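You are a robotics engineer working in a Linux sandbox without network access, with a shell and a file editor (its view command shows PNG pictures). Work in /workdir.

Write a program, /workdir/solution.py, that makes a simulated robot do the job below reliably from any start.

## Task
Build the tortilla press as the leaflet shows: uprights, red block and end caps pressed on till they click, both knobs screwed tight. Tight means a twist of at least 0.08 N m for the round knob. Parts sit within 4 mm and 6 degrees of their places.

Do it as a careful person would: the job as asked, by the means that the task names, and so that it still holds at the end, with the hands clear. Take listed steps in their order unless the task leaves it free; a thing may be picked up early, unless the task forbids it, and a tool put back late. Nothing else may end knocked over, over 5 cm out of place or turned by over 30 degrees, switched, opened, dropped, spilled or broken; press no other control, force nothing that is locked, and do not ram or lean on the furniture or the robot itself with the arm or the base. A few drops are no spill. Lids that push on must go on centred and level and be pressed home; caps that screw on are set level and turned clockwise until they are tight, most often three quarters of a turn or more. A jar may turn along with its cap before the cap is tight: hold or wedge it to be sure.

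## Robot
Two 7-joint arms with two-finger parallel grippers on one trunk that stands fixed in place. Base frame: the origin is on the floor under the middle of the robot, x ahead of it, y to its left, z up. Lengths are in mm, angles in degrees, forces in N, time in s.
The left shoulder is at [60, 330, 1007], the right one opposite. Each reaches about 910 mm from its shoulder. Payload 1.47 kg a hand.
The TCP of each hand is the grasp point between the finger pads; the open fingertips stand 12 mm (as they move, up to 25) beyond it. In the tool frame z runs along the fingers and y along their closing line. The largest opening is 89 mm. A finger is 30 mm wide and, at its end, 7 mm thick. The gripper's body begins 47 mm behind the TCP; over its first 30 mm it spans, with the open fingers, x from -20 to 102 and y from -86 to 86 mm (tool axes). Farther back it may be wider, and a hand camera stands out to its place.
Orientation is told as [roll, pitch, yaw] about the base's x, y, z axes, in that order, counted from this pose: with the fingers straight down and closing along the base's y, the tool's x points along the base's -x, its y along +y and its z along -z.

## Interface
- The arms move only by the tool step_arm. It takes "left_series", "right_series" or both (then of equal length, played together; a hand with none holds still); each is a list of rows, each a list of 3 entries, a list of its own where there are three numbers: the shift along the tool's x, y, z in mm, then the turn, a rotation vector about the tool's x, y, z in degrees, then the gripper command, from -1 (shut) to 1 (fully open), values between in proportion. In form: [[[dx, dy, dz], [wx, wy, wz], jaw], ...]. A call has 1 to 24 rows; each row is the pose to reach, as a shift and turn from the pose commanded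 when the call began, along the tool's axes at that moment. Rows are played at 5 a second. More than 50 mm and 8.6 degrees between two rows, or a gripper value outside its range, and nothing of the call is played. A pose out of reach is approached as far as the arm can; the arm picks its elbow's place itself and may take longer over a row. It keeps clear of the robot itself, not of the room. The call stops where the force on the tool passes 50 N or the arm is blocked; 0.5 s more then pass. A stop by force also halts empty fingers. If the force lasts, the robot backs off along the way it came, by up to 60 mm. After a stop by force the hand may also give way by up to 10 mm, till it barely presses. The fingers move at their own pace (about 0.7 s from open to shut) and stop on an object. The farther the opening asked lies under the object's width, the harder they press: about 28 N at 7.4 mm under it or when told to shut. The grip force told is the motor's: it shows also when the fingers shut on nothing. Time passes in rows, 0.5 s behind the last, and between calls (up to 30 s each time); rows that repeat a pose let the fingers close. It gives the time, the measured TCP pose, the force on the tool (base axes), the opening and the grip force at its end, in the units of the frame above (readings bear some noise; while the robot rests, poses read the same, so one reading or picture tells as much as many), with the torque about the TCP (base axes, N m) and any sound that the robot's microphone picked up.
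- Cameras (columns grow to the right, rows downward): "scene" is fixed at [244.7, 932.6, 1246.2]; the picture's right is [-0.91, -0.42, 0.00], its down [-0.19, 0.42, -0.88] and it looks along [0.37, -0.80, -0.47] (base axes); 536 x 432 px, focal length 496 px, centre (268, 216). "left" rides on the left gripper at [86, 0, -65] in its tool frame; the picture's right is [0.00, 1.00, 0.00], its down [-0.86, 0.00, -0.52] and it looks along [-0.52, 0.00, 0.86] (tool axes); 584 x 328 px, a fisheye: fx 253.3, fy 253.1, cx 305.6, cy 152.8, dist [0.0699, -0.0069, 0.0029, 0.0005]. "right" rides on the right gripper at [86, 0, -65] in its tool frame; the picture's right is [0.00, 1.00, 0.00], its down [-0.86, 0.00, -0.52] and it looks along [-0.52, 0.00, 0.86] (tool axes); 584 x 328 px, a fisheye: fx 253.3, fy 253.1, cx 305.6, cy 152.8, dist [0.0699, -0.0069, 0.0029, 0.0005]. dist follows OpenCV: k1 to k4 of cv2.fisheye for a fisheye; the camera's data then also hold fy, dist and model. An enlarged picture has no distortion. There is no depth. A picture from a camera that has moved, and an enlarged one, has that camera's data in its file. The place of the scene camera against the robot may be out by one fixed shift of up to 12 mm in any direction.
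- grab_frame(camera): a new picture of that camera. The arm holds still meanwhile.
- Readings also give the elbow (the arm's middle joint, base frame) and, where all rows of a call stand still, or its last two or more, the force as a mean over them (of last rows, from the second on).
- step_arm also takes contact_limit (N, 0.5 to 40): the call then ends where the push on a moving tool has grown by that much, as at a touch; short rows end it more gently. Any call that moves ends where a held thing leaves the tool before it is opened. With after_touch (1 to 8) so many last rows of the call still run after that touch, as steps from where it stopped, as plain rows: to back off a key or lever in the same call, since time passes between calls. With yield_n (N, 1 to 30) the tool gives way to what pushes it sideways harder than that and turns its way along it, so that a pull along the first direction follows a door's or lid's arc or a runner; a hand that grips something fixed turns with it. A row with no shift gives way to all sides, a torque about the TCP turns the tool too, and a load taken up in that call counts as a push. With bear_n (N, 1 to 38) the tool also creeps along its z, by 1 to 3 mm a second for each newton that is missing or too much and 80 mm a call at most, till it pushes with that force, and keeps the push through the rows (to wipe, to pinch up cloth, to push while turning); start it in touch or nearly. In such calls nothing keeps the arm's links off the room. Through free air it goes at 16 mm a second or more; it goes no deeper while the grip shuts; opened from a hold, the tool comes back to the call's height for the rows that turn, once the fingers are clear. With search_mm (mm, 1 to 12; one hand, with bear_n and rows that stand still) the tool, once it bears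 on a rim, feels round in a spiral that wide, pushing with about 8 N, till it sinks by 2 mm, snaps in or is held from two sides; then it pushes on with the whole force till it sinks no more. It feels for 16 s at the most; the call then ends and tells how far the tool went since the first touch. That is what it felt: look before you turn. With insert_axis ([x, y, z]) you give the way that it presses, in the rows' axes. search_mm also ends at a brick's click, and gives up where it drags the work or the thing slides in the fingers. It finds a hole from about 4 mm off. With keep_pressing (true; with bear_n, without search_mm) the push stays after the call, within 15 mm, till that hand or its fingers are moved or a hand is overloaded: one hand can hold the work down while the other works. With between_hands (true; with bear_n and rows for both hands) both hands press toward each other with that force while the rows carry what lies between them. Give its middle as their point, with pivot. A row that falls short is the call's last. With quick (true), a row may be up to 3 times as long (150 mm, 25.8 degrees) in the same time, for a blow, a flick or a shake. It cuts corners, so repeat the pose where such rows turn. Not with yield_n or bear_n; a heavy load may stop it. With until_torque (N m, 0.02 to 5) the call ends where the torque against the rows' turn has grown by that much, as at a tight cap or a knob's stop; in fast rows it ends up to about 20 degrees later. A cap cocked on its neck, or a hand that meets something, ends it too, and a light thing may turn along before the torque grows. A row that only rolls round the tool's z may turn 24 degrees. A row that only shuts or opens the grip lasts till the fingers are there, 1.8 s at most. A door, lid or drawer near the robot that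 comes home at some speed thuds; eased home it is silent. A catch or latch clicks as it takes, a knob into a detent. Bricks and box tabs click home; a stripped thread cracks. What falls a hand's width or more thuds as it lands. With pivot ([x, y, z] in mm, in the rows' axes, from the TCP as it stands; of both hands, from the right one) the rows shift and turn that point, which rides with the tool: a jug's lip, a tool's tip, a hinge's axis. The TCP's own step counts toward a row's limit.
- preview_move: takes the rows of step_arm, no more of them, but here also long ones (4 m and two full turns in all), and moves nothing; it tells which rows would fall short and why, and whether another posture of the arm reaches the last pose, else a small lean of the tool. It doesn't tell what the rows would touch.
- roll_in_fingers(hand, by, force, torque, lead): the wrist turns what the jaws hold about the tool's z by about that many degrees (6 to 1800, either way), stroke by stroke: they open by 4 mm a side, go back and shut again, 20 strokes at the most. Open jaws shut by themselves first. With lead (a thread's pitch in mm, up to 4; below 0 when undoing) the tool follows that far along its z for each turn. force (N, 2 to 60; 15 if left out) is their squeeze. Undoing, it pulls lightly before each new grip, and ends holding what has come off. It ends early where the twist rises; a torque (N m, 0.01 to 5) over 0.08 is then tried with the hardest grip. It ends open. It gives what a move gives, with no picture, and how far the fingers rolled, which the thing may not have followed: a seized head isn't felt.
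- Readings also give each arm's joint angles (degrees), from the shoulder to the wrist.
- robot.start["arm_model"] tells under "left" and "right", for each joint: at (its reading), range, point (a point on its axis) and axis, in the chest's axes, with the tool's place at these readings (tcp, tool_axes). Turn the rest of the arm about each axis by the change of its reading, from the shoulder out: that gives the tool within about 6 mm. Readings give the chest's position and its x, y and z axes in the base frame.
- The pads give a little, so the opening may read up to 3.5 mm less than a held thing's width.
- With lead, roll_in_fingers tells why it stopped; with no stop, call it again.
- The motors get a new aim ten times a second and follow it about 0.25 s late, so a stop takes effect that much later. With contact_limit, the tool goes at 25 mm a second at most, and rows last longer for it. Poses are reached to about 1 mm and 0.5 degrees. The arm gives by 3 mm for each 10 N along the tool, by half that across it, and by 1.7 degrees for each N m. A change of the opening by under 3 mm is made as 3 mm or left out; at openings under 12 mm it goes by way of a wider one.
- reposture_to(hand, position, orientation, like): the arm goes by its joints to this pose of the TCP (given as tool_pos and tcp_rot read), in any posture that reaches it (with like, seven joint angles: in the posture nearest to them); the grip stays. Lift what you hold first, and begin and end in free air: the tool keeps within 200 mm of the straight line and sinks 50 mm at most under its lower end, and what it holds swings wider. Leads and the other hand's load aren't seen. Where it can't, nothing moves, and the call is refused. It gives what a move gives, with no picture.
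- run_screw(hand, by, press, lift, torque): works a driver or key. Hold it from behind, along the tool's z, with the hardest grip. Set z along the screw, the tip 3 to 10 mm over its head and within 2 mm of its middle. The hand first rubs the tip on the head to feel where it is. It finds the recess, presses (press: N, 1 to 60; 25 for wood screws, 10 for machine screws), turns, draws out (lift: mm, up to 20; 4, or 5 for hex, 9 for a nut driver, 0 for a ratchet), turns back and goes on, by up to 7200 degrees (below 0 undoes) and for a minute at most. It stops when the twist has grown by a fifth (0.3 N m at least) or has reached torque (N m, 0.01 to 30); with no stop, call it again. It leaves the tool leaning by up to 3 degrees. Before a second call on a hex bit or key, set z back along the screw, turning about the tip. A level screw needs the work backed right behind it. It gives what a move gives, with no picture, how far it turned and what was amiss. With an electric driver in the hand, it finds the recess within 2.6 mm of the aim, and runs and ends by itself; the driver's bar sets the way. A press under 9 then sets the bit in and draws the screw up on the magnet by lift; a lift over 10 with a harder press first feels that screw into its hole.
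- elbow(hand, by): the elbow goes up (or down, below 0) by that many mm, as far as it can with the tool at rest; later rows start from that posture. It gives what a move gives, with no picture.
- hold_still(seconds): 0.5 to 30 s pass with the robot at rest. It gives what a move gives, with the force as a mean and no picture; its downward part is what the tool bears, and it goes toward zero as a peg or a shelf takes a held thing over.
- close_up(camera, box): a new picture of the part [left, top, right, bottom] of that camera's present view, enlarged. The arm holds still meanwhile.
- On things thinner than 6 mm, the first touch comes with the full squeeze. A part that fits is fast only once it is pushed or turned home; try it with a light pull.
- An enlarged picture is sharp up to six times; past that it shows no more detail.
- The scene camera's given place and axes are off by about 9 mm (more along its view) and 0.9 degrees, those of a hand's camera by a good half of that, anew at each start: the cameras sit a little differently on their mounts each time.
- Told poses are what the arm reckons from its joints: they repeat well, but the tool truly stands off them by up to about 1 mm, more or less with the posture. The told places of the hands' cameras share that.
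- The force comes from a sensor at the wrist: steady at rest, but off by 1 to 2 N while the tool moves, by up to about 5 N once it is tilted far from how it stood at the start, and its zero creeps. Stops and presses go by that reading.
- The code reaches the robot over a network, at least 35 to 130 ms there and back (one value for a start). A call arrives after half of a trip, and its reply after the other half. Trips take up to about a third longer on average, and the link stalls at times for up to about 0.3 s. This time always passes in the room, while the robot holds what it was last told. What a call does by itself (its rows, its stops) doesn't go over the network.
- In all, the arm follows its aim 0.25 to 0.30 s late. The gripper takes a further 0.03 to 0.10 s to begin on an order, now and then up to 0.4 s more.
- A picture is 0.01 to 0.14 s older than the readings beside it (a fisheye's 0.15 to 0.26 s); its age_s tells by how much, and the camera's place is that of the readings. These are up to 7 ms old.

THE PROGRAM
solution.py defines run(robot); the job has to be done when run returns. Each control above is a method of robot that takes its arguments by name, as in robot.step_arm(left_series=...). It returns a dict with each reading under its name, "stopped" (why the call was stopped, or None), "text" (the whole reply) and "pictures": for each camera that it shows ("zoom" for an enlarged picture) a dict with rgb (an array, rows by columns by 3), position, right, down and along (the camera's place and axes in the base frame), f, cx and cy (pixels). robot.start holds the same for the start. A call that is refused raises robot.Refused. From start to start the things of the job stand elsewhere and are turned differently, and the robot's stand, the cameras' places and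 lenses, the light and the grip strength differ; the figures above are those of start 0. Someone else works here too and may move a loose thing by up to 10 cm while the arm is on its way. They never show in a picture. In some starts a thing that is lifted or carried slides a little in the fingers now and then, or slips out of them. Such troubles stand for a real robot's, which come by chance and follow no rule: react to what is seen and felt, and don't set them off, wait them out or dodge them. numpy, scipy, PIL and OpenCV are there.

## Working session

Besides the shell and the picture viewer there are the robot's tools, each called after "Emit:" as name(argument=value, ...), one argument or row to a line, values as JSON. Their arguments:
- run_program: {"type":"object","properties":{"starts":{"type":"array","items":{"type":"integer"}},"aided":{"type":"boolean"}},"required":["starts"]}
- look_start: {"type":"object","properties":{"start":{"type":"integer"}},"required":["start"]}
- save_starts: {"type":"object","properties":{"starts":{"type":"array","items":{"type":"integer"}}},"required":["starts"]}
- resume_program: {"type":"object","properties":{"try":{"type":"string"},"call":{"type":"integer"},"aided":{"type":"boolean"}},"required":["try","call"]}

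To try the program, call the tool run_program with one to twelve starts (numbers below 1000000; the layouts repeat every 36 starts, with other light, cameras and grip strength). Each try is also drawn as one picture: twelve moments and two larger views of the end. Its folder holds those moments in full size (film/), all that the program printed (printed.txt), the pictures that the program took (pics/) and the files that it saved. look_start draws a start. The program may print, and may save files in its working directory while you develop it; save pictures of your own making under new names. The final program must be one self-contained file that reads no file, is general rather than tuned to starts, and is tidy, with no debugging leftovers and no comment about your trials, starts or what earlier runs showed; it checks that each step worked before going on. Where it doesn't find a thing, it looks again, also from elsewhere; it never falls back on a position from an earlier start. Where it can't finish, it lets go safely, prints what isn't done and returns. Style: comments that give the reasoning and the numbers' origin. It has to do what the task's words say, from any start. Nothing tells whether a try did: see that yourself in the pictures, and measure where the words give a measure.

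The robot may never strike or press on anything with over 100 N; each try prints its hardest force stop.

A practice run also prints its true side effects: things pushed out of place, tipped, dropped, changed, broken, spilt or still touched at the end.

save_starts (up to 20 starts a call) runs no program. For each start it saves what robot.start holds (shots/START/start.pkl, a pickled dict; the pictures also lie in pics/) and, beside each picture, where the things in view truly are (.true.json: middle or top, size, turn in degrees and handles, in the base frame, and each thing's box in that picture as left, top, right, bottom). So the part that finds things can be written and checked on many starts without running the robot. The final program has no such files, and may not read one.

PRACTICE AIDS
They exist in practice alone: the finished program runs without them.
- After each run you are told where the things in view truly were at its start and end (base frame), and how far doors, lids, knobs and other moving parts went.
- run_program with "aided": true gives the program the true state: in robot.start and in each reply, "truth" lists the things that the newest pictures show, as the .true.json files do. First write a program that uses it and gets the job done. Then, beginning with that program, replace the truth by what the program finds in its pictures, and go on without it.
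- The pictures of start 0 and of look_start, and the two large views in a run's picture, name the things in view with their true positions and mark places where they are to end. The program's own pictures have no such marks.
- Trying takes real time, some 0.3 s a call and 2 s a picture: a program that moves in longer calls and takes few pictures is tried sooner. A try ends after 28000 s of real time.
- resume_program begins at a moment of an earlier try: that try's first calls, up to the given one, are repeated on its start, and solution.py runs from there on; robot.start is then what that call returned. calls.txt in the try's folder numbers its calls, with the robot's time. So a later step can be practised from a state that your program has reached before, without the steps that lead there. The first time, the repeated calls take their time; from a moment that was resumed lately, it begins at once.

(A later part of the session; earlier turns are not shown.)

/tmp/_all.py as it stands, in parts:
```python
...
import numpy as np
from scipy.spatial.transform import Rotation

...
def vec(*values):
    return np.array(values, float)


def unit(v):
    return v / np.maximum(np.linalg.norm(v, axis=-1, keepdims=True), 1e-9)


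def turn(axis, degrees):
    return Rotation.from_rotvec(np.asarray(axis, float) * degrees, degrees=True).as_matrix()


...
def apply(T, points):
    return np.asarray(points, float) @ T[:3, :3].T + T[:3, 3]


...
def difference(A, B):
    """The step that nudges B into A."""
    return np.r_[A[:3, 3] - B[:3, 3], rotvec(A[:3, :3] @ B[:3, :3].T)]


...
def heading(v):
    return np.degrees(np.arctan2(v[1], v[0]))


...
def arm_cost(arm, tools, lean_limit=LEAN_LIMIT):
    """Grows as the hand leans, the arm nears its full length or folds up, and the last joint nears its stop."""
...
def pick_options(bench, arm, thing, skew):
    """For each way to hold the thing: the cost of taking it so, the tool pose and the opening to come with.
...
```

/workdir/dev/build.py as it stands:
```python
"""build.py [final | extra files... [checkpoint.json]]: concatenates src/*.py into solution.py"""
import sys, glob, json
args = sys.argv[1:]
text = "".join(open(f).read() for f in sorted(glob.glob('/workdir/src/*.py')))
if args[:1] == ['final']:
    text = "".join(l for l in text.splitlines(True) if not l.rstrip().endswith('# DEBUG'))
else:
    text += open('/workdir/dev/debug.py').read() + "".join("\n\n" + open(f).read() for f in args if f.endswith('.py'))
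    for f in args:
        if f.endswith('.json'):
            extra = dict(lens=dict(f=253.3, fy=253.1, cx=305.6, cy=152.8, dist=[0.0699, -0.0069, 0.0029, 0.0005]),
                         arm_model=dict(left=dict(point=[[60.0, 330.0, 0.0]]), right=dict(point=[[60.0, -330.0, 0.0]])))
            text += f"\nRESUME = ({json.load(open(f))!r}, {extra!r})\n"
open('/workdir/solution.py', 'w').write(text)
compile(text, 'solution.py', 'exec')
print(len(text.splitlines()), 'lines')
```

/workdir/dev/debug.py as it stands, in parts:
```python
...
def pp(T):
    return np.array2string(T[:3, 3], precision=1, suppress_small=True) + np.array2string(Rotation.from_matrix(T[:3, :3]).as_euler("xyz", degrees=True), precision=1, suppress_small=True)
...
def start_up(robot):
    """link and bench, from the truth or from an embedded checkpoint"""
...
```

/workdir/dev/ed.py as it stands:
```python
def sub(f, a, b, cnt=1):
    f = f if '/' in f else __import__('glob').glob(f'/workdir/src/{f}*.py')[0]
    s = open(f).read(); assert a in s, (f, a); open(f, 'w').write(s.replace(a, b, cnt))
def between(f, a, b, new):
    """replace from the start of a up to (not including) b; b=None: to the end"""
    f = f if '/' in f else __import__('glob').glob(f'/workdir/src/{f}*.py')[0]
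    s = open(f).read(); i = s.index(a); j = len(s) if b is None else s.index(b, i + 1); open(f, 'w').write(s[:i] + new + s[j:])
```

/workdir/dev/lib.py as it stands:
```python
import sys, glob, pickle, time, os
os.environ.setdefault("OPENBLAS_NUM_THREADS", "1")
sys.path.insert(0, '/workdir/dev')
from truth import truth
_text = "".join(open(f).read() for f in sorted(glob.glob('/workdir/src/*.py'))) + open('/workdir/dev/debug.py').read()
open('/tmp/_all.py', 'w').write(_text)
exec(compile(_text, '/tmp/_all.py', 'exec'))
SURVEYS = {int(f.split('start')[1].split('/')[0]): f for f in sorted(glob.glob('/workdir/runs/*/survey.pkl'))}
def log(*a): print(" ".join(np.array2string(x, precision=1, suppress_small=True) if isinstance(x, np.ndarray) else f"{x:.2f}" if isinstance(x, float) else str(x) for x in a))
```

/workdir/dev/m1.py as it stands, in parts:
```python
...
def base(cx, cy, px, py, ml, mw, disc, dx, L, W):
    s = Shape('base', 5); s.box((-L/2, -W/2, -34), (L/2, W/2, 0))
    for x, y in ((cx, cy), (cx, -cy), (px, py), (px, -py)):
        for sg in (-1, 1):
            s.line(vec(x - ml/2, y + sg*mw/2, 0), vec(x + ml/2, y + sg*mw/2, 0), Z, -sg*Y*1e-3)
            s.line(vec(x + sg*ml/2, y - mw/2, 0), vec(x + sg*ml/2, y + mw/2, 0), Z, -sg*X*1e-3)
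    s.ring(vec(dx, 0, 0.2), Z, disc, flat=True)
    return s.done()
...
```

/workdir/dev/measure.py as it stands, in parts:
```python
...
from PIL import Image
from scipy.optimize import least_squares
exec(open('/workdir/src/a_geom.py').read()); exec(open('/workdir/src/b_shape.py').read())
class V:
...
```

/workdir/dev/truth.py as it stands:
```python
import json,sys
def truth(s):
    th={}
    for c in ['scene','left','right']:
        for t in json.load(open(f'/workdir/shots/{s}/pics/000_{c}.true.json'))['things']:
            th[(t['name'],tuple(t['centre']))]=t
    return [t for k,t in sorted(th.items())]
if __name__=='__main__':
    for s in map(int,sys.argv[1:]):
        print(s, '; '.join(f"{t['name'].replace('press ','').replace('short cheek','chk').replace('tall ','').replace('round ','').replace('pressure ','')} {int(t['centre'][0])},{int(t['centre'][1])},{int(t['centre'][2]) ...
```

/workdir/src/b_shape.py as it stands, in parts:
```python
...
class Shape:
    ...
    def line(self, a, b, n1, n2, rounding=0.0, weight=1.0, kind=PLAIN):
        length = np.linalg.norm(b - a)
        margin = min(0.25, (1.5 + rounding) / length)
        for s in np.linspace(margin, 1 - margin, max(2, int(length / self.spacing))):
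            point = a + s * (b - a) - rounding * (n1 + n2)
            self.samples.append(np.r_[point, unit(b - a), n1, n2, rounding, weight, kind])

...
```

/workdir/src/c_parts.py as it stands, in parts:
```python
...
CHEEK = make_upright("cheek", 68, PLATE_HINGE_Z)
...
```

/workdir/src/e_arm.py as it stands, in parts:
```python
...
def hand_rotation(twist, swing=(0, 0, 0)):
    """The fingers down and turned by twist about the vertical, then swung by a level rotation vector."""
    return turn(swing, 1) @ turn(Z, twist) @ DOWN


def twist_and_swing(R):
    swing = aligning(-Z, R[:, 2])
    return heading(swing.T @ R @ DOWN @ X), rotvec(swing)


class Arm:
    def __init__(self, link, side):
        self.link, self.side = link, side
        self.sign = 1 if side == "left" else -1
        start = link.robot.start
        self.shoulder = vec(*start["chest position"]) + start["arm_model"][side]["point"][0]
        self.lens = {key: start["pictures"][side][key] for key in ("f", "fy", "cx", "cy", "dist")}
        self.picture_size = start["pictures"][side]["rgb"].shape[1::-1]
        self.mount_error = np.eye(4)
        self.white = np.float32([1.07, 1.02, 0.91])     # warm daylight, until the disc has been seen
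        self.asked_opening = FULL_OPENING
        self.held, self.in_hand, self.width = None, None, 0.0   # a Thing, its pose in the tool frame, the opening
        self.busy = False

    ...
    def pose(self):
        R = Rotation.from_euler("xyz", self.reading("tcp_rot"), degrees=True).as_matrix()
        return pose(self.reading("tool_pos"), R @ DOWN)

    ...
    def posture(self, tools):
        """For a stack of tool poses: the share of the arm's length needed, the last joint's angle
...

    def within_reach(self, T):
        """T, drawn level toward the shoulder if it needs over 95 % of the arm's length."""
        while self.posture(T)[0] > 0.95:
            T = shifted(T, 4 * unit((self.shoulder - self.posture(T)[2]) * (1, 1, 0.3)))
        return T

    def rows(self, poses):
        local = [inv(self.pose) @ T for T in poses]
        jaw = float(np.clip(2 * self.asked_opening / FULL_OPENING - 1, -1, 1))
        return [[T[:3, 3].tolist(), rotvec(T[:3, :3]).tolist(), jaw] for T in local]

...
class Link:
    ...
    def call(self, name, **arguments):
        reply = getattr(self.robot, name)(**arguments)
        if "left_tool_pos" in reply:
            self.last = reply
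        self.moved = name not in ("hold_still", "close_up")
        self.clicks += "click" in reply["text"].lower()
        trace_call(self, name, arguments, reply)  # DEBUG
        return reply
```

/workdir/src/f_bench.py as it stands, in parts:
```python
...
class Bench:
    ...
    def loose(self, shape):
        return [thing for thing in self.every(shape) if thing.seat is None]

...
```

```bash
cd /workdir && grep -v "^search [a-z ]*\[" runs/015_start5/log.txt | cut -c1-200; for s in 7 12 3; do echo "--- $s"; grep -v "^search [a-z ]*\[" runs/015_start$s/log.txt | awk '/checkpoint.*base/{p=1} p||/travel|TROUBLE/' | cut -c1-200 | tail -32; done
```

```text
calibrate left [544.9 -37.6 774.2][-0.  -0.  -5.4] [np.float64(0.9), np.float64(0.59)] [3.44, -3.65, 3.58, 0.19, -0.17, -0.11]
calibrate right [544.2 -36.7 775.4][ 0.2  0.  -5.2] [np.float64(0.88), np.float64(0.58)] [-1.65, -0.65, -5.46, -0.08, -0.4, -0.32]
travel: reposture None (np.float64(1.0246564423784486), np.float64(0.3328256217768182)) [ 113.4  -27.8 -119.3  107.9  -15.5   49.4  133.6]
inspect plate 2 0.74 [674.3 376.2 750.5][  0.4   0.  -30.4] (np.float64(0.9260380919961563), np.float64(0.807156068862471))
inspect lever 2 0.74 [ 488.6 -453.7  764.3][  1.2   0.3 162.1] (np.float64(0.43768221042776567), np.float64(0.6247818787880619))
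inspect long pin 5 0.69 [ 518.5 -310.1  761.4][-95.1 -88.6 -87.1] (np.float64(1.363407619990047), np.float64(3.64074101440836))
inspect short pin 5 0.71 [ 516.4 -364.1  761.1][-92.3 -88.9 -89.9] (np.float64(1.1610863858717861), np.float64(1.5267049073401933))
travel: reposture None (np.float64(0.9343978339883403), np.float64(0.245667971722753)) [ 146.   -53.8 -135.8   64.   -28.6   61.4  153.7]
inspect post 2 0.73 [ 785.8 -408.7  751.3][90.1  1.1 74.7] (np.float64(1.9298900544936286), np.float64(0.3569833441746742))
inspect post 2 0.78 [ 774.6 -355.4  751.3][90.3  0.6 80.3] (np.float64(2.203989361918625), np.float64(0.7203791043688045))
inspect cheek 2 0.76 [455.1 345.5 759.1][ 90.   -1.1 171.5] (np.float64(0.8782755902280727), np.float64(3.9681242951159006))
inspect cheek 2 0.90 [366.9 327.9 755.6][ 90.  -28.4  -0.7] (np.float64(2.0239431252611326), np.float64(1.125174192356017))
inspect block 2 0.72 [630.5 198.6 765.9][  -0.3   -0.5 -179.9] (np.float64(1.012391441463087), np.float64(3.6481340857004825))
inspect knob 2 0.84 [697.7 218.1 761.5][107.2  11.6  90. ] (np.float64(0.7889386503643474), np.float64(31.200339673355757))
inspect knob 2 0.81 [522.6 218.3 749.3][-0.3 -0.  19.6] (np.float64(1.0684504149245944), np.float64(8.917635265418342))
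inspect cap 2 0.82 [ 425.  -307.   761.5][177.9 -88.8  -0.5] (np.float64(2.223768930792071), np.float64(2.0180122703952756))
inspect cap 2 0.81 [ 422.7 -360.8  761.6][175.3 -89.2   2.3] (np.float64(2.066310223713899), np.float64(4.375834806266757))
== checkpoint 200 surveyed t = 473.00
work place [530.  -20.  775.4][  0.   0. -90.]
  press [ 0.7 -1.7 -1.2 -0.1 -0.2 -0.1] 0.95
drag left 23 23 None 48.50 [ 2.3 -2.1  0.9]
base at [541.5 -19.7 774.2][ -0.    0.  -84.1] 0.96
== checkpoint 214 base t = 504.00
plan cheek left 8.52 [461.9 388.3 780.5][178.4 -45.  -97.4] 45.00 True
  pick fit 0.90 [-0.7 -0.8 -1.2 -0.7 -1.4 -0.3]
  grip 35.90 36 [ 0.3 -0.4 -0.3 -0.3 -0.  -0.1]
== checkpoint 225 taken t = 521.00
  held [-0.2 -0.2  1.2  0.2 -0.2 -0.3] 0.99
  press [-0.1 -0.4 -0.1  0.   0.1  0.1] 0.91
  held [-0.3  0.2  0.  -0.1  1.8 -0. ] 0.94
  press [ 0.3  0.2  0.1 -0.1  0.3 -0.4] 0.90
== checkpoint 232 lined t = 528.80
28 None [ 0.3 -0.  28.9  0.2  0.3  0.3] [ 0.1 -0.3  1.9]
26 None [ 0.1 -0.1 25.2  0.3 -0.3 -0.3] [-0.1  0.1  1.8]
24.50 None [-0.5 -0.  24.7 -0.3 -0.   0.3] [-0.1  0.2  2.1]
22 None [ 0.5  0.6 22.4 -0.3 -0.  -0.2] [0.2 0.2 1.5]
20 None [-0.1 -0.5 19.9  0.2 -0.2  0.2] [ 0.2 -0.1  1.6]
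18 None [ 0.1 -0.4 17.4  0.2 -0.2  0.2] [ 0.1 -0.1  1.6]
16 None [ 0.1  0.3 16.2 -0.3  0.1 -0.2] [0.2 0.3 1.8]
14 None [ 0.7 -0.3 14.1  0.4  0.3 -0.3] [ 0.  -0.1  1.8]
12 None [-0.6  0.6 12.1 -0.2 -0.4  0.3] [2.1 0.  2.8]
travel: reposture None (np.float64(0.3758051553833541), np.float64(0.31746394444461595)) [-105.3  -36.1  120.4  101.5   34.7   62.7  -81.1]
touch stopped in row 8 (left hand): the force on the tool changed by as much as was asked; the commanded pose now lies on the row's line, as far along as the tool got [ 0.1 -0.5  2.1 -0.1 -0.1  0. ] [
bear 10 None [ 0.8 -0.5  1.2 -0.1 -0.2  0. ] [-2.7  1.2 10.4] 0
bear 20 None [ 0.9 -0.6  1.2  0.  -0.3  0. ] [-7.5  3.8 20.3] 0
bear 30 None [ 1.  -0.6  1.1  0.  -0.3  0. ] [-12.7   6.4  30.6] 0
bear 38 None [ 1.1 -0.7  1.1  0.  -0.3  0. ] [-16.1   8.2  37.4] 0
--- 7
travel: reposture None (np.float64(0.9938345650033403), np.float64(0.28284264067556636)) [ 104.    39.5 -141.8  132.6   23.7   80.9  -18.7]
travel: reposture None (np.float64(0.4768958093477956), np.float64(0.2448776644952728)) [ 116.2   34.5 -150.   133.    17.1   78.3   48. ]
== checkpoint 205 base t = 484.60
plan cheek right 7.59 [454.4 265.7 772. ][177.9 -44.7 -16.8] 52.00 True
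travel: reposture None (np.float64(2.3250885781656887), np.float64(0.33629361486191994)) [-69.9 -49.5 113.8  61.3   0.8  82.4  76.4]
  pick fit 0.92 [ 0.5  0.5  0.4  1.2 -1.1  0.1]
  grip 35.90 36 [ 0.5 -0.6 -0.2  0.1 -0.2  0. ]
== checkpoint 220 taken t = 513.70
  held [-1.8 -0.1  0.6 -0.  -0.6  0. ] 0.99
  press [0.1 0.4 0.2 0.1 0.  0.3] 0.87
  held [-0.7 -0.  -0.1  0.1  1.8  0.1] 0.93
  press [ 0.1 -0.   0.6 -0.1  0.3 -0.5] 0.85
== checkpoint 228 lined t = 525.00
28 None [ 1.   0.5 28.2 -0.1  0.2  0. ] [-0.9  0.2 -0.2]
26 None [-0.8  0.  26.  -0.1  0.2  0.1] [-1.   0.2  0.1]
24.50 None [ 0.2 -0.7 24.7  0.1 -0.5  0.1] [-1.2  0.2 -0.1]
22 None [-0.5  0.5 22.5 -0.1  0.2 -0.4] [-0.9  0.1  0.3]
20 None [-0.1  0.4 19.8 -0.1  0.2  0.1] [-0.8  0.2  0.1]
18 None [ 0.2  0.1 17.7  0.4  0.   0.1] [-1.9  0.5  0. ]
16 None [-0.1  0.1 16.5 -0.1 -0.3  0.1] [-0.6  2.2  0.8]
14 None [ 0.   0.  13.8  0.1 -0.2 -0.3] [-0.2  3.   0.2]
12 None [ 0.  -0.1 12.8 -0.  -0.1 -0.2] [-0.2  2.9  1.3]
touch stopped in row 9 (right hand): the force on the tool changed by as much as was asked; the commanded pose now lies on the row's line, as far along as the tool got [ 0.5  0.2  1.4 -0.2 -0.3  0.1] 
bear 10 None [ 1.1  0.4  1.5 -0.  -0.6  0.1] [-2.8 -3.  10.3] 0
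bear 20 None [ 2.   0.8  1.3  0.1 -0.8  0.1] [-6.1 -5.3 20.6] 0
bear 30 None [ 2.   0.7  1.3  0.1 -0.8  0.1] [-11.   -9.3  30. ] 0
bear 38 None [ 2.   0.8  1.2  0.1 -0.9  0.1] [-14.8 -12.5  38.4] 0
--- 12
travel: reposture None (np.float64(48.57037809031837), np.float64(46.095428040187734)) [ 175.6  -17.2 -132.6  139.8   67.4  -36.4 -175.9]
Traceback (most recent call last):
  File "solution.py", line 756, in reposture
    self.link.call("reposture_to", hand=self.side, position=T[:3, 3].tolist(), orientation=angles.tolist(), like=like)
    ~~~~~~~~~~~~~~^^^^^^^^^^^^^^^^^^^^^^^^^^^^^^^^^^^^^^^^^^^^^^^^^^^^^^^^^^^^^^^^^^^^^^^^^^^^^^^^^^^^^^^^^^^^^^^^^^^^
  File "solution.py", line 796, in call
    reply = getattr(self.robot, name)(**arguments)
Refused: it found no way there; nothing moved

The above exception was the direct cause of the following exception:

Traceback (most recent call last):
  File "solution.py", line 1855, in run
    tool = hands.line_up(arm, seat, goal, (MORTISE_DEPTH + 8) * Z, seat[:3, 3] * (1, 1, 0), 60)
  File "solution.py", line 1628, in line_up
    self.go(arm, arm.within_reach(tool(offset)) if not views else tool(offset))
    ~~~~~~~^^^^^^^^^^^^^^^^^^^^^^^^^^^^^^^^^^^^^^^^^^^^^^^^^^^^^^^^^^^^^^^^^^^^
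  File "solution.py", line 1363, in go
    travel(self.bench, arm, T)
    ~~~~~~^^^^^^^^^^^^^^^^^^^^
  File "solution.py", line 922, in travel
    arm.reposture(high[1])
    ~~~~~~~~~~~~~^^^^^^^^^
  File "solution.py", line 758, in reposture
    raise Trouble(f"the {self.side} arm cannot take the pose: {refusal}") from refusal
<run_path>.Trouble: the left arm cannot take the pose: it found no way there; nothing moved

--- 3
    self.link.call("reposture_to", hand=self.side, position=T[:3, 3].tolist(), orientation=angles.tolist(), like=like)
    ~~~~~~~~~~~~~~^^^^^^^^^^^^^^^^^^^^^^^^^^^^^^^^^^^^^^^^^^^^^^^^^^^^^^^^^^^^^^^^^^^^^^^^^^^^^^^^^^^^^^^^^^^^^^^^^^^^
  File "solution.py", line 796, in call
    reply = getattr(self.robot, name)(**arguments)
           ~~~~~~~~~~~~^^
Refused: it found no way there; nothing moved

The above exception was the direct cause of the following exception:

Traceback (most recent call last):
  File "solution.py", line 1853, in run
    arm = hands.take(CHEEK, goal)
  File "solution.py", line 1609, in take
    self.put_down(plan.arm, plan.goal)
    ~~~~~~~~~~~~~^^^^^^^^^^^^^^^^^^^^^
  File "solution.py", line 1586, in put_down
    self.go(arm, shifted(T @ inv(arm.in_hand), 25 * Z))
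    ~~~~~~~^^^^^^^^^^^^^^^^^^^^^^^^^^^^^^^^^^^^^^^^^^^^
  File "solution.py", line 1363, in go
    travel(self.bench, arm, T)
    ~~~~~~^^^^^^^^^^^^^^^^^^^^
  File "solution.py", line 922, in travel
    arm.reposture(high[1])
    ~~~~~~~~~~~~~^^^^^^^^^
  File "solution.py", line 758, in reposture
    raise Trouble(f"the {self.side} arm cannot take the pose: {refusal}") from refusal
<run_path>.Trouble: the right arm cannot take the pose: it found no way there; nothing moved
```

```bash
cd /workdir && tail -12 runs/015_start5/calls_log.txt | cut -c1-420; grep -il "click\|thud\|sound\|heard" runs/015_start*/calls_log.txt runs/015_start*/calls.txt; tail -3 runs/015_start5/calls.txt | cut -c1-300; python3 - <<'E'
import pickle
st=pickle.load(open('/workdir/shots/0/start.pkl','rb'))
print({k:v for k,v in st['arm_model']['left'].items()}); print(st['arm_model']['right']['range']); print([k for k in st])
E
echo; tail -5 runs/015_start3/calls_log.txt | cut -c1-330;  echo; tail -4 runs/015_start12/calls_log.txt | cut -c1-330; grep "^plan" runs/015_start{3,12}/log.txt
```

```text
#243 t=541.2 step_arm {'left_series': 3} l p=[513.7, 83.4, 864.9] r=[0.3, -46.1, 5.3] F=[-0.1, 0.2, 1.3] M=[-0.02, 0.13, -0.02] o=46.6 g=0.0 q=[-67, -38, 103, 145, -4, -6, -121]
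#244 t=544.9 step_arm {'left_series': 15} l p=[563.3, 87.7, 883.1] r=[-0.3, 0.1, 95.6] F=[0.3, -0.3, -0.1] M=[0.07, 0.05, 0.01] o=0.0 g=19.9 q=[-105, -36, 120, 102, 35, 63, -81]
#245 t=546.3 step_arm {'left_series': 3} l p=[563.4, 88.2, 1002.1] r=[-0.3, 0.1, 95.8] F=[0.0, -0.4, 0.4] M=[0.07, 0.01, -0.01] o=0.0 g=19.9 q=[-103, -30, 114, 90, 28, 78, -77]
#246 t=549.5 reposture_to {'hand': 'left', 'position': [563.6, 87.76, 1001.36], 'orientation': [0.0, 0.0, 95.57], 'like': [25.68, 10.0, 0.0, 100.0, 0.0, 80.0, -58.74]} l p=[563.2, 87.3, 1000.9] r=[0.1, -0.1, 95.6] F=[0.2, -0.3, 0.7] M=[0.06, 0.03, 0.0] o=0.0 g=19.2 q=[24, 16, 2, 91, -1, 73, -58]
#247 t=550.9 step_arm {'left_series': 3} l p=[563.5, 88.1, 883.4] r=[-0.1, 0.1, 95.6] F=[0.1, -0.4, 0.5] M=[0.07, 0.02, 0.0] o=0.0 g=19.9 q=[23, 22, 3, 103, -1, 55, -58]
#248 t=555.9 step_arm {'left_series': 22, 'contact_limit': 4} l p=[564.5, 87.8, 851.7] r=[-0.1, 0.1, 95.6] F=[0.3, -0.5, 0.7] M=[0.07, 0.04, 0.0] o=0.0 g=19.9 q=[23, 24, 3, 105, -1, 51, -58]
#249 t=558.0 step_arm {'left_series': 9, 'contact_limit': 4} l p=[563.7, 87.3, 845.4] r=[-0.1, 0.1, 95.6] F=[-0.1, -0.3, 1.3] M=[0.07, 0.03, 0.0] o=0.0 g=19.1 q=[23, 25, 3, 105, -2, 50, -58] || stopped in row 8 (left hand): the force on the tool changed by as much as was asked; the commanded pose now lies on the row's line, as far along as the tool got
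#250 t=559.6 step_arm {'left_series': 5, 'bear_n': 10} l p=[564.4, 87.3, 844.5] r=[-0.2, 0.1, 95.6] F=[-2.7, 1.2, 10.4] M=[0.13, 0.14, 0.01] o=0.0 g=21.1 q=[23, 25, 3, 105, -2, 50, -58] || heard: snap
#251 t=561.2 step_arm {'left_series': 5, 'bear_n': 20} l p=[564.5, 87.2, 844.5] r=[-0.3, 0.0, 95.6] F=[-7.5, 3.8, 20.3] M=[0.19, 0.27, -0.03] o=0.0 g=20.8 q=[23, 25, 3, 105, -2, 50, -58]
#252 t=562.8 step_arm {'left_series': 5, 'bear_n': 30} l p=[564.6, 87.2, 844.4] r=[-0.3, 0.0, 95.6] F=[-12.7, 6.4, 30.6] M=[0.28, 0.43, -0.02] o=0.0 g=21.0 q=[23, 25, 3, 105, -2, 50, -58]
#253 t=564.4 step_arm {'left_series': 5, 'bear_n': 38} l p=[564.7, 87.1, 844.4] r=[-0.3, 0.0, 95.6] F=[-16.1, 8.2, 37.4] M=[0.32, 0.54, -0.01] o=0.0 g=21.6 q=[23, 25, 3, 105, -2, 50, -58]
#254 t=565.3 step_arm {'left_series': 2} l p=[563.2, 87.8, 881.3] r=[-0.1, 0.1, 95.6] F=[0.3, 0.2, 0.8] M=[-0.01, 0.05, 0.0] o=0.0 g=19.8 q=[23, 22, 3, 103, -2, 55, -58]
runs/015_start5/calls_log.txt
252 562.8 s step_arm
253 564.4 s step_arm
254 565.3 s step_arm
{'at': [59.55, -47.3, -37.99, 127.42, -26.98, 92.59, -149.6], 'range': [[-175.0, 175.0], [-116.0, 118.0], [-175.0, 175.0], [-3.0, 181.0], [-175.0, 175.0], [-95.0, 178.0], [-175.0, 175.0]], 'point': [[60.0, 330.0, 0.0], [60.0, 330.0, 0.0], [-49.1, 515.6, 198.7], [-7.1, 507.8, 229.1], [303.3, 367.5, 314.6], [303.3, 367.5, 314.6], [369.2, 329.2, 217.8]], 'axis': [[0.0, 0.0, -1.0], [0.862, 0.5068, 0.0], [0.3725, -0.6335, -0.6782], [0.4678, 0.7593, -0.4524], [-0.8629, 0.503, -0.048], [0.5036, 0.8639, 0.0008], [-0.0029, 0.0007, 1.0]], 'slides': [False, False, False, False, False, False, False], 'tcp': [369.7, 329.1, 68.0], 'tool_axes': [[-1.0, -0.0029, -0.0028], [-0.0029, 1.0, -0.0007], [0.0029, -0.0007, -1.0]]}
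[[-175.0, 175.0], [-116.0, 118.0], [-175.0, 175.0], [-3.0, 181.0], [-175.0, 175.0], [-95.0, 178.0], [-175.0, 175.0]]
['stopped', 'text', 't', 'left_tool_pos', 'left_tcp_rot', 'left_contact_force', 'left_torque', 'left_opening', 'left_finger_force', 'left_joint angles', 'left_elbow', 'right_tool_pos', 'right_tcp_rot', 'right_contact_force', 'right_torque', 'right_opening', 'right_finger_force', 'right_joint angles', 'right_elbow', 'chest position', 'chest axes', 'pictures', 'arm_model']

#225 t=526.8 step_arm {'right_series': 5, 'contact_limit': 7} r p=[396.0, 329.8, 779.5] r=[35.4, 28.6, -76.6] F=[-0.9, -1.0, 2.8] M=[0.01, 0.02, -0.03] o=52.0 g=0.1 q=[-68, -79, 117, 84, 100, 23, -80]
#226 t=528.6 step_arm {'right_series': 1} r p=[396.5, 329.5, 777.3] r=[35.3, 28.6, -76.5] F=[-0.7, -0.6, 0.4] M=[0.03, -0.04, -0.04] o=36.4 g=28.1 q=[-68, -79, 117, 84, 100, 23, -80]
#227 t=529.8 step_arm {'right_series': 3} r p=[395.7, 329.4, 817.8] r=[35.2, 28.6, -76.5] F=[-0.8, -0.6, -0.3] M=[0.07, -0.11, -0.06] o=36.4 g=27.7 q=[-66, -76, 114, 87, 96, 26, -78]
#228 t=532.0 step_arm {'right_series': 8} r p=[536.3, 312.5, 877.7] r=[0.0, 30.3, -120.3] F=[-0.9, 0.1, -0.6] M=[0.01, -0.1, -0.07] o=36.4 g=27.4 q=[-98, -73, 112, 57, 81, 56, -36]
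#229 t=534.0 step_arm {'right_series': 3} r p=[525.8, 296.6, 999.8] r=[0.2, 30.3, -120.2] F=[-0.2, -0.1, -0.4] M=[0.03, -0.06, -0.06] o=36.4 g=28.2 q=[-96, -64, 106, 56, 75, 66, -32]

#216 t=502.1 step_arm {'left_series': 3} l p=[522.1, 252.5, 819.2] r=[-1.0, 45.2, 157.5] F=[-0.6, -0.5, 0.1] M=[0.13, 0.07, 0.12] o=36.4 g=27.8 q=[130, -27, -124, 158, 6, -36, -34]
#217 t=506.4 step_arm {'left_series': 22} l p=[535.2, 133.7, 882.3] r=[-38.1, -26.0, 53.8] F=[-0.8, -0.6, 0.1] M=[0.11, 0.05, 0.13] o=36.4 g=28.1 q=[175, -17, -133, 140, 68, -36, -175] || left hand out of reach, approached as far as the arm can: row 18 (row 18: joint 1, 7 at its end (1 is at the shoulder); short by 3.0 mm and 2.
#218 t=507.2 step_arm {'left_series': 6} l p=[534.8, 132.7, 882.0] r=[-37.8, -26.9, 52.7] F=[-0.7, -0.3, 0.0] M=[0.09, 0.05, 0.09] o=36.4 g=28.0 q=[176, -17, -133, 140, 67, -36, -176] || left hand out of reach, approached as far as the arm can: row 1 (row 1: joint 1, 7 at its end (1 is at the shoulder); short by 8.0 mm and 7.0 d
#219 t=508.0 step_arm {'left_series': 3} l p=[533.9, 133.0, 890.9] r=[-38.3, -27.0, 52.4] F=[-0.7, -0.5, -0.2] M=[0.1, 0.03, 0.11] o=36.4 g=28.0 q=[174, -15, -132, 140, 68, -35, -176] || left hand out of reach, approached as far as the arm can: row 1 (row 1: joint 1, 7 at its end (1 is at the shoulder); short by 31.0 mm and 1.0 
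runs/015_start3/log.txt:plan cheek right 16.12 [396.7 328.9 780.3][148.7 -27.3 101.4] 52.00 [550.5 334.6 760.2][ 90.   0. -30.]
runs/015_start12/log.txt:plan cheek left 5.60 [522.4 253.5 780. ][-179.8  -45.2  -21.9] 52.00 True
```

```bash
cd /workdir && python3 - <<'E'
import sys; sys.path.insert(0,'dev')
from ed import *
sub('e','''self.clicks += "click" in reply["text"].lower()''','''self.clicks += any(line.startswith("heard") and "snap" in line for line in reply["text"].splitlines())''')
sub('e','''        self.shoulder = vec(*start["chest position"]) + start["arm_model"][side]["point"][0]
''','''        self.model, self.chest = start["arm_model"][side], pose(start["chest position"], np.array(start["chest axes"]).T)
        self.shoulder = apply(self.chest, self.model["point"][0])
''')
sub('e','''    def within_reach(self, T):''','''    def tool_at(self, angles):
        """The tool's pose at these joint angles, to about 6 mm."""
        model, T = self.model, self.chest
        for point, R in zip(np.array(model["point"]), turn(unit(np.array(model["axis"])), (angles - model["at"])[:, None])):
            T = T @ pose(point - R @ point, R)
        return T @ pose(model["tcp"], np.array(model["tool_axes"]).T)

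    def angles_for(self, T):
        """Joint angles that reach T with the elbow up and all joints well inside their ranges, or None."""
        low, high = np.array(self.model["range"]).T
        easy = vec(-self.sign * heading(T[:3, 3] - self.shoulder), 10, 0, 100, 0, 70, 0)
        weights = 1 / vec(600, 900, 400, 3000, 1000, 1500, 3000)

        def misfit(angles):
            tight = np.maximum(np.maximum(low + 25 - angles, angles - high + 25), 0)
            return np.r_[difference(self.tool_at(angles), T) * (0.1, 0.1, 0.1, 0.5, 0.5, 0.5), (angles - easy) * weights, tight / 60]

        fits = [least_squares(misfit, easy + (0, 0, 0, 0, 0, bend, roll), bounds=(low + 3, high - 3), max_nfev=40)
                for bend in (0, -90) for roll in (-120, 0, 120)]
        best = min(fits, key=lambda result: result.cost)
        return best.x if np.abs(best.fun[:6]).max() < 0.5 else None

    def within_reach(self, T):''')
sub('a','from scipy.spatial','from scipy.optimize import least_squares\nfrom scipy.spatial')
s=open('dev/build.py').read()
s=s.replace("arm_model=dict(left=dict(point=[[60.0, 330.0, 0.0]]), right=dict(point=[[60.0, -330.0, 0.0]])))","arm_model=__import__('pickle').load(open('/workdir/shots/0/start.pkl', 'rb'))['arm_model'])")
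open('dev/build.py','w').write(s)
E
cat >> dev/lib.py <<'E'
def offline(cp):
    """link and bench from a checkpoint file, with both hands far away"""
    import json
    global RESUME
    class F: pass
    r = F(); r.start = pickle.load(open('/workdir/shots/0/start.pkl', 'rb'))
    for s, y in (("left", 470), ("right", -470)): r.start[s + "_tool_pos"] = [300, y * 2, 1030]
    RESUME = (json.load(open(cp)), dict(lens={k: r.start['pictures']['left'][k] for k in ("f", "fy", "cx", "cy", "dist")}, arm_model=r.start['arm_model']))
    return start_up(r)
E
cat > /tmp/t.py <<'E'
exec(open('/workdir/dev/lib.py').read())
link, bench = offline(glob.glob('/workdir/runs/015_start3/cp_*base.json')[0])
L, R = link.arms
print(pp(L.tool_at(vec(130, -27, -124, 158, 6, -36, -34))), pp(R.tool_at(vec(-68, -79, 117, 84, 100, 23, -80))))
for arm, q in ((L, (130, -27, -124, 158, 6, -36, -34)), (L, (175, -17, -133, 140, 68, -36, -175)), (R, (-68, -79, 117, 84, 100, 23, -80)), (R, (-96, -64, 106, 56, 75, 66, -32)), (L, (-67, -38, 103, 145, -4, -6, -121))):
    T = arm.tool_at(vec(*q)); t0 = time.time(); a = arm.angles_for(T); print(q, None if a is None else a.round(), [np.round(x, 2) for x in arm.posture(T)], round(time.time() - t0, 1))
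for th in bench.loose(CHEEK):
    print(pp(th.T))
    for arm in link.arms:
        c, tools, o, h = pick_options(bench, arm, th, (0, 0))
        for k in np.argsort(c)[:3]: log(arm.side, c[k], pp(tools[k]), o[k], arm_cost(arm, tools[k]), arm.posture(tools[k])[0])
E
python3 /tmp/t.py
cat > dev/x4.py <<'E'
def run(robot):
    link, bench = start_up(robot); arm = link.arms[0]
    twist, swing = twist_and_swing(arm.pose[:3, :3])
    for by in (-170, 170, 20):
        poses = [pose(arm.pose[:3, 3] + s * vec(0, -130, 60), hand_rotation(twist + s * by, swing)) for s in np.linspace(0.1, 1, 10)]
        r = robot.preview_move(left_series=arm.rows(poses)); log({k: v for k, v in r.items()})
E
python3 dev/build.py dev/x4.py runs/015_start12/cp_*taken.json; ls runs/015_start12/cp*
```

```text
[521.5 252.9 816.2][-179.2  -44.7  -22.5] [394.3 332.9 782.5][144.1 -28.8 104.1]
(130, -27, -124, 158, 6, -36, -34) [ -0.  18.  -2. 156. -27. -39.   4.] [np.float64(0.39), np.float64(14.27), array([304.26, 318.53, 939.78])] 0.2
(175, -17, -133, 140, 68, -36, -175) [  18.    5.   -0.  135. -114.    9.   -6.] [np.float64(0.45), np.float64(111.48), array([ 313.72,  187.72, 1003.86])] 0.2
(-68, -79, 117, 84, 100, 23, -80) [ 85.  55. -25.  94.   3.  -7. -20.] [np.float64(0.82), np.float64(-32.23), array([256.26, 152.73, 906.14])] 0.2
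(-96, -64, 106, 56, 75, 66, -32) [53. 44.  0. 60.  4. 46. -9.] [np.float64(0.95), np.float64(-6.44), array([ 418.01,  142.29, 1169.84])] 0.2
(-67, -38, 103, 145, -4, -6, -121) [ 32.   7.   1. 135. -93.  27. -57.] [np.float64(0.49), np.float64(141.87), array([292.17, 108.71, 993.84])] 0.1
[413.9 482.1 756.7][ 90.6 -26.1  -3.4]
left 3.38 [403.3 500.5 780.5][153.1  12.9  80.1] 52.00 1.3 0.41
left 3.38 [403.3 500.5 780.5][153.1  12.9  80.1] 52.00 1.3 0.41
left 3.49 [403.2 497.6 780.4][150.6  26.2  72.6] 52.00 0.8 0.49
right inf [426.  459.6 729.4][ 26.1   0.5 -93.2] 52.00 inf 1.70
right inf [426.  459.6 729.4][-26.1  -0.5  86.8] 52.00 inf 1.70
right inf [424.6 459.7 732.1][ 26.1   0.5 -93.2] 52.00 inf 1.70
[410.5 354.6 757.5][ 91.2 -27.5  -4.2]
left inf [423.1 332.3 730.3][ 27.5   1.  -93.7] 52.00 inf 1.10
left inf [423.1 332.3 730.3][-27.5  -1.   86.3] 52.00 inf 1.10
left inf [421.7 332.3 732.9][ 27.5   1.  -93.7] 52.00 inf 1.10
right 2.98 [397.2 337.  780.5][151.5 -14.3  93.4] 52.00 0.8 0.89
right 2.98 [397.2 337.  780.5][151.5 -14.3  93.4] 52.00 0.8 0.89
right 3.24 [397.9 348.  780.7][151.5 -14.3  93.4] 52.00 1.1 0.91
1869 lines
runs/015_start12/cp_0177_surveyed.json
runs/015_start12/cp_0205_base.json
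runs/015_start12/cp_0216_taken.json
```

Emit:
resume_program(
  try="runs/015_start12",
  call=216,
)

```text
start 12: the program ran to its end; ended at 502 s after 3 calls; force stops 0; side effects: press cheek0 is still touched; picture: runs/016_start12/film.png
truly, at the start (base frame, mm): press base middle [606.0, 17.0, 757.0], turned -177.0 degrees; press plate middle [665.0, 443.0, 769.0], turned 172.0 degrees; press lever middle [551.0, -462.0, 768.0], turned 89.0 degrees; long pin middle [587.0, -246.0, 760.0], turned -89.0 degrees; short pin middle [580.0, -300.0, 760.0], turned -89.0 degrees; short cheek middle [542.0, 246.0, 759.0], turned -112.0 degrees; short cheek middle [416.0, 381.0, 756.0], turned 0.0 degrees; tall post middle [668.0, -305.0, 759.0], turned -171.0 degrees; tall post middle [818.0, -300.0, 749.0], turned -17.0 degrees; pressure block middle [680.0, 248.0, 769.0], turned 0.0 degrees; red end cap middle [462.0, -247.0, 760.0], turned -89.0 degrees; red end cap middle [462.0, -301.0, 760.0], turned -89.0 degrees; round knob middle [452.0, 247.0, 766.0], turned -46.0 degrees; round knob middle [498.0, 318.0, 766.0], turned 170.0 degrees; press lever board middle [579.0, -334.0, 750.0], turned -89.0 degrees; press plate board middle [590.0, 335.0, 750.0], turned -90.0 degrees
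truly, at the end (base frame, mm): press base middle [529.0, -20.0, 757.0], turned -91.0 degrees; press plate middle [665.0, 443.0, 769.0], turned 172.0 degrees; press lever middle [551.0, -462.0, 768.0], turned 89.0 degrees; long pin middle [587.0, -246.0, 760.0], turned -89.0 degrees; short pin middle [580.0, -300.0, 760.0], turned -89.0 degrees; short cheek middle [541.0, 245.0, 799.0], turned -111.0 degrees; short cheek middle [416.0, 381.0, 756.0], turned 0.0 degrees; tall post middle [668.0, -305.0, 759.0], turned -171.0 degrees; tall post middle [818.0, -300.0, 749.0], turned -17.0 degrees; pressure block middle [680.0, 248.0, 769.0], turned 0.0 degrees; red end cap middle [462.0, -247.0, 760.0], turned -89.0 degrees; red end cap middle [462.0, -301.0, 760.0], turned -89.0 degrees; round knob middle [452.0, 247.0, 766.0], turned -46.0 degrees; round knob middle [498.0, 318.0, 766.0], turned 170.0 degrees; press plate board middle [590.0, 335.0, 750.0], turned -90.0 degrees; cork rest middle [680.0, 248.0, 758.0], turned -90.0 degrees
```

```bash
cd /workdir && cat runs/016*/log.txt | cut -c1-900
```

```text
{'stopped': None, 'text': 'left hand would fall short: row 10 (row 10: joint 1, 7 at its end (1 is at the shoulder); short by 8.0 mm and 9.0 degrees; another posture of the arm reaches the last pose)', 'left hand would fall short': 'row 10 (row 10: joint 1, 7 at its end (1 is at the shoulder); short by 8.0 mm and 9.0 degrees; another posture of the arm reaches the last pose)', 'pictures': {}}
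{'stopped': None, 'text': 'every row is in reach', 'every row is in reach': '', 'pictures': {}}
{'stopped': None, 'text': 'every row is in reach', 'every row is in reach': '', 'pictures': {}}
```

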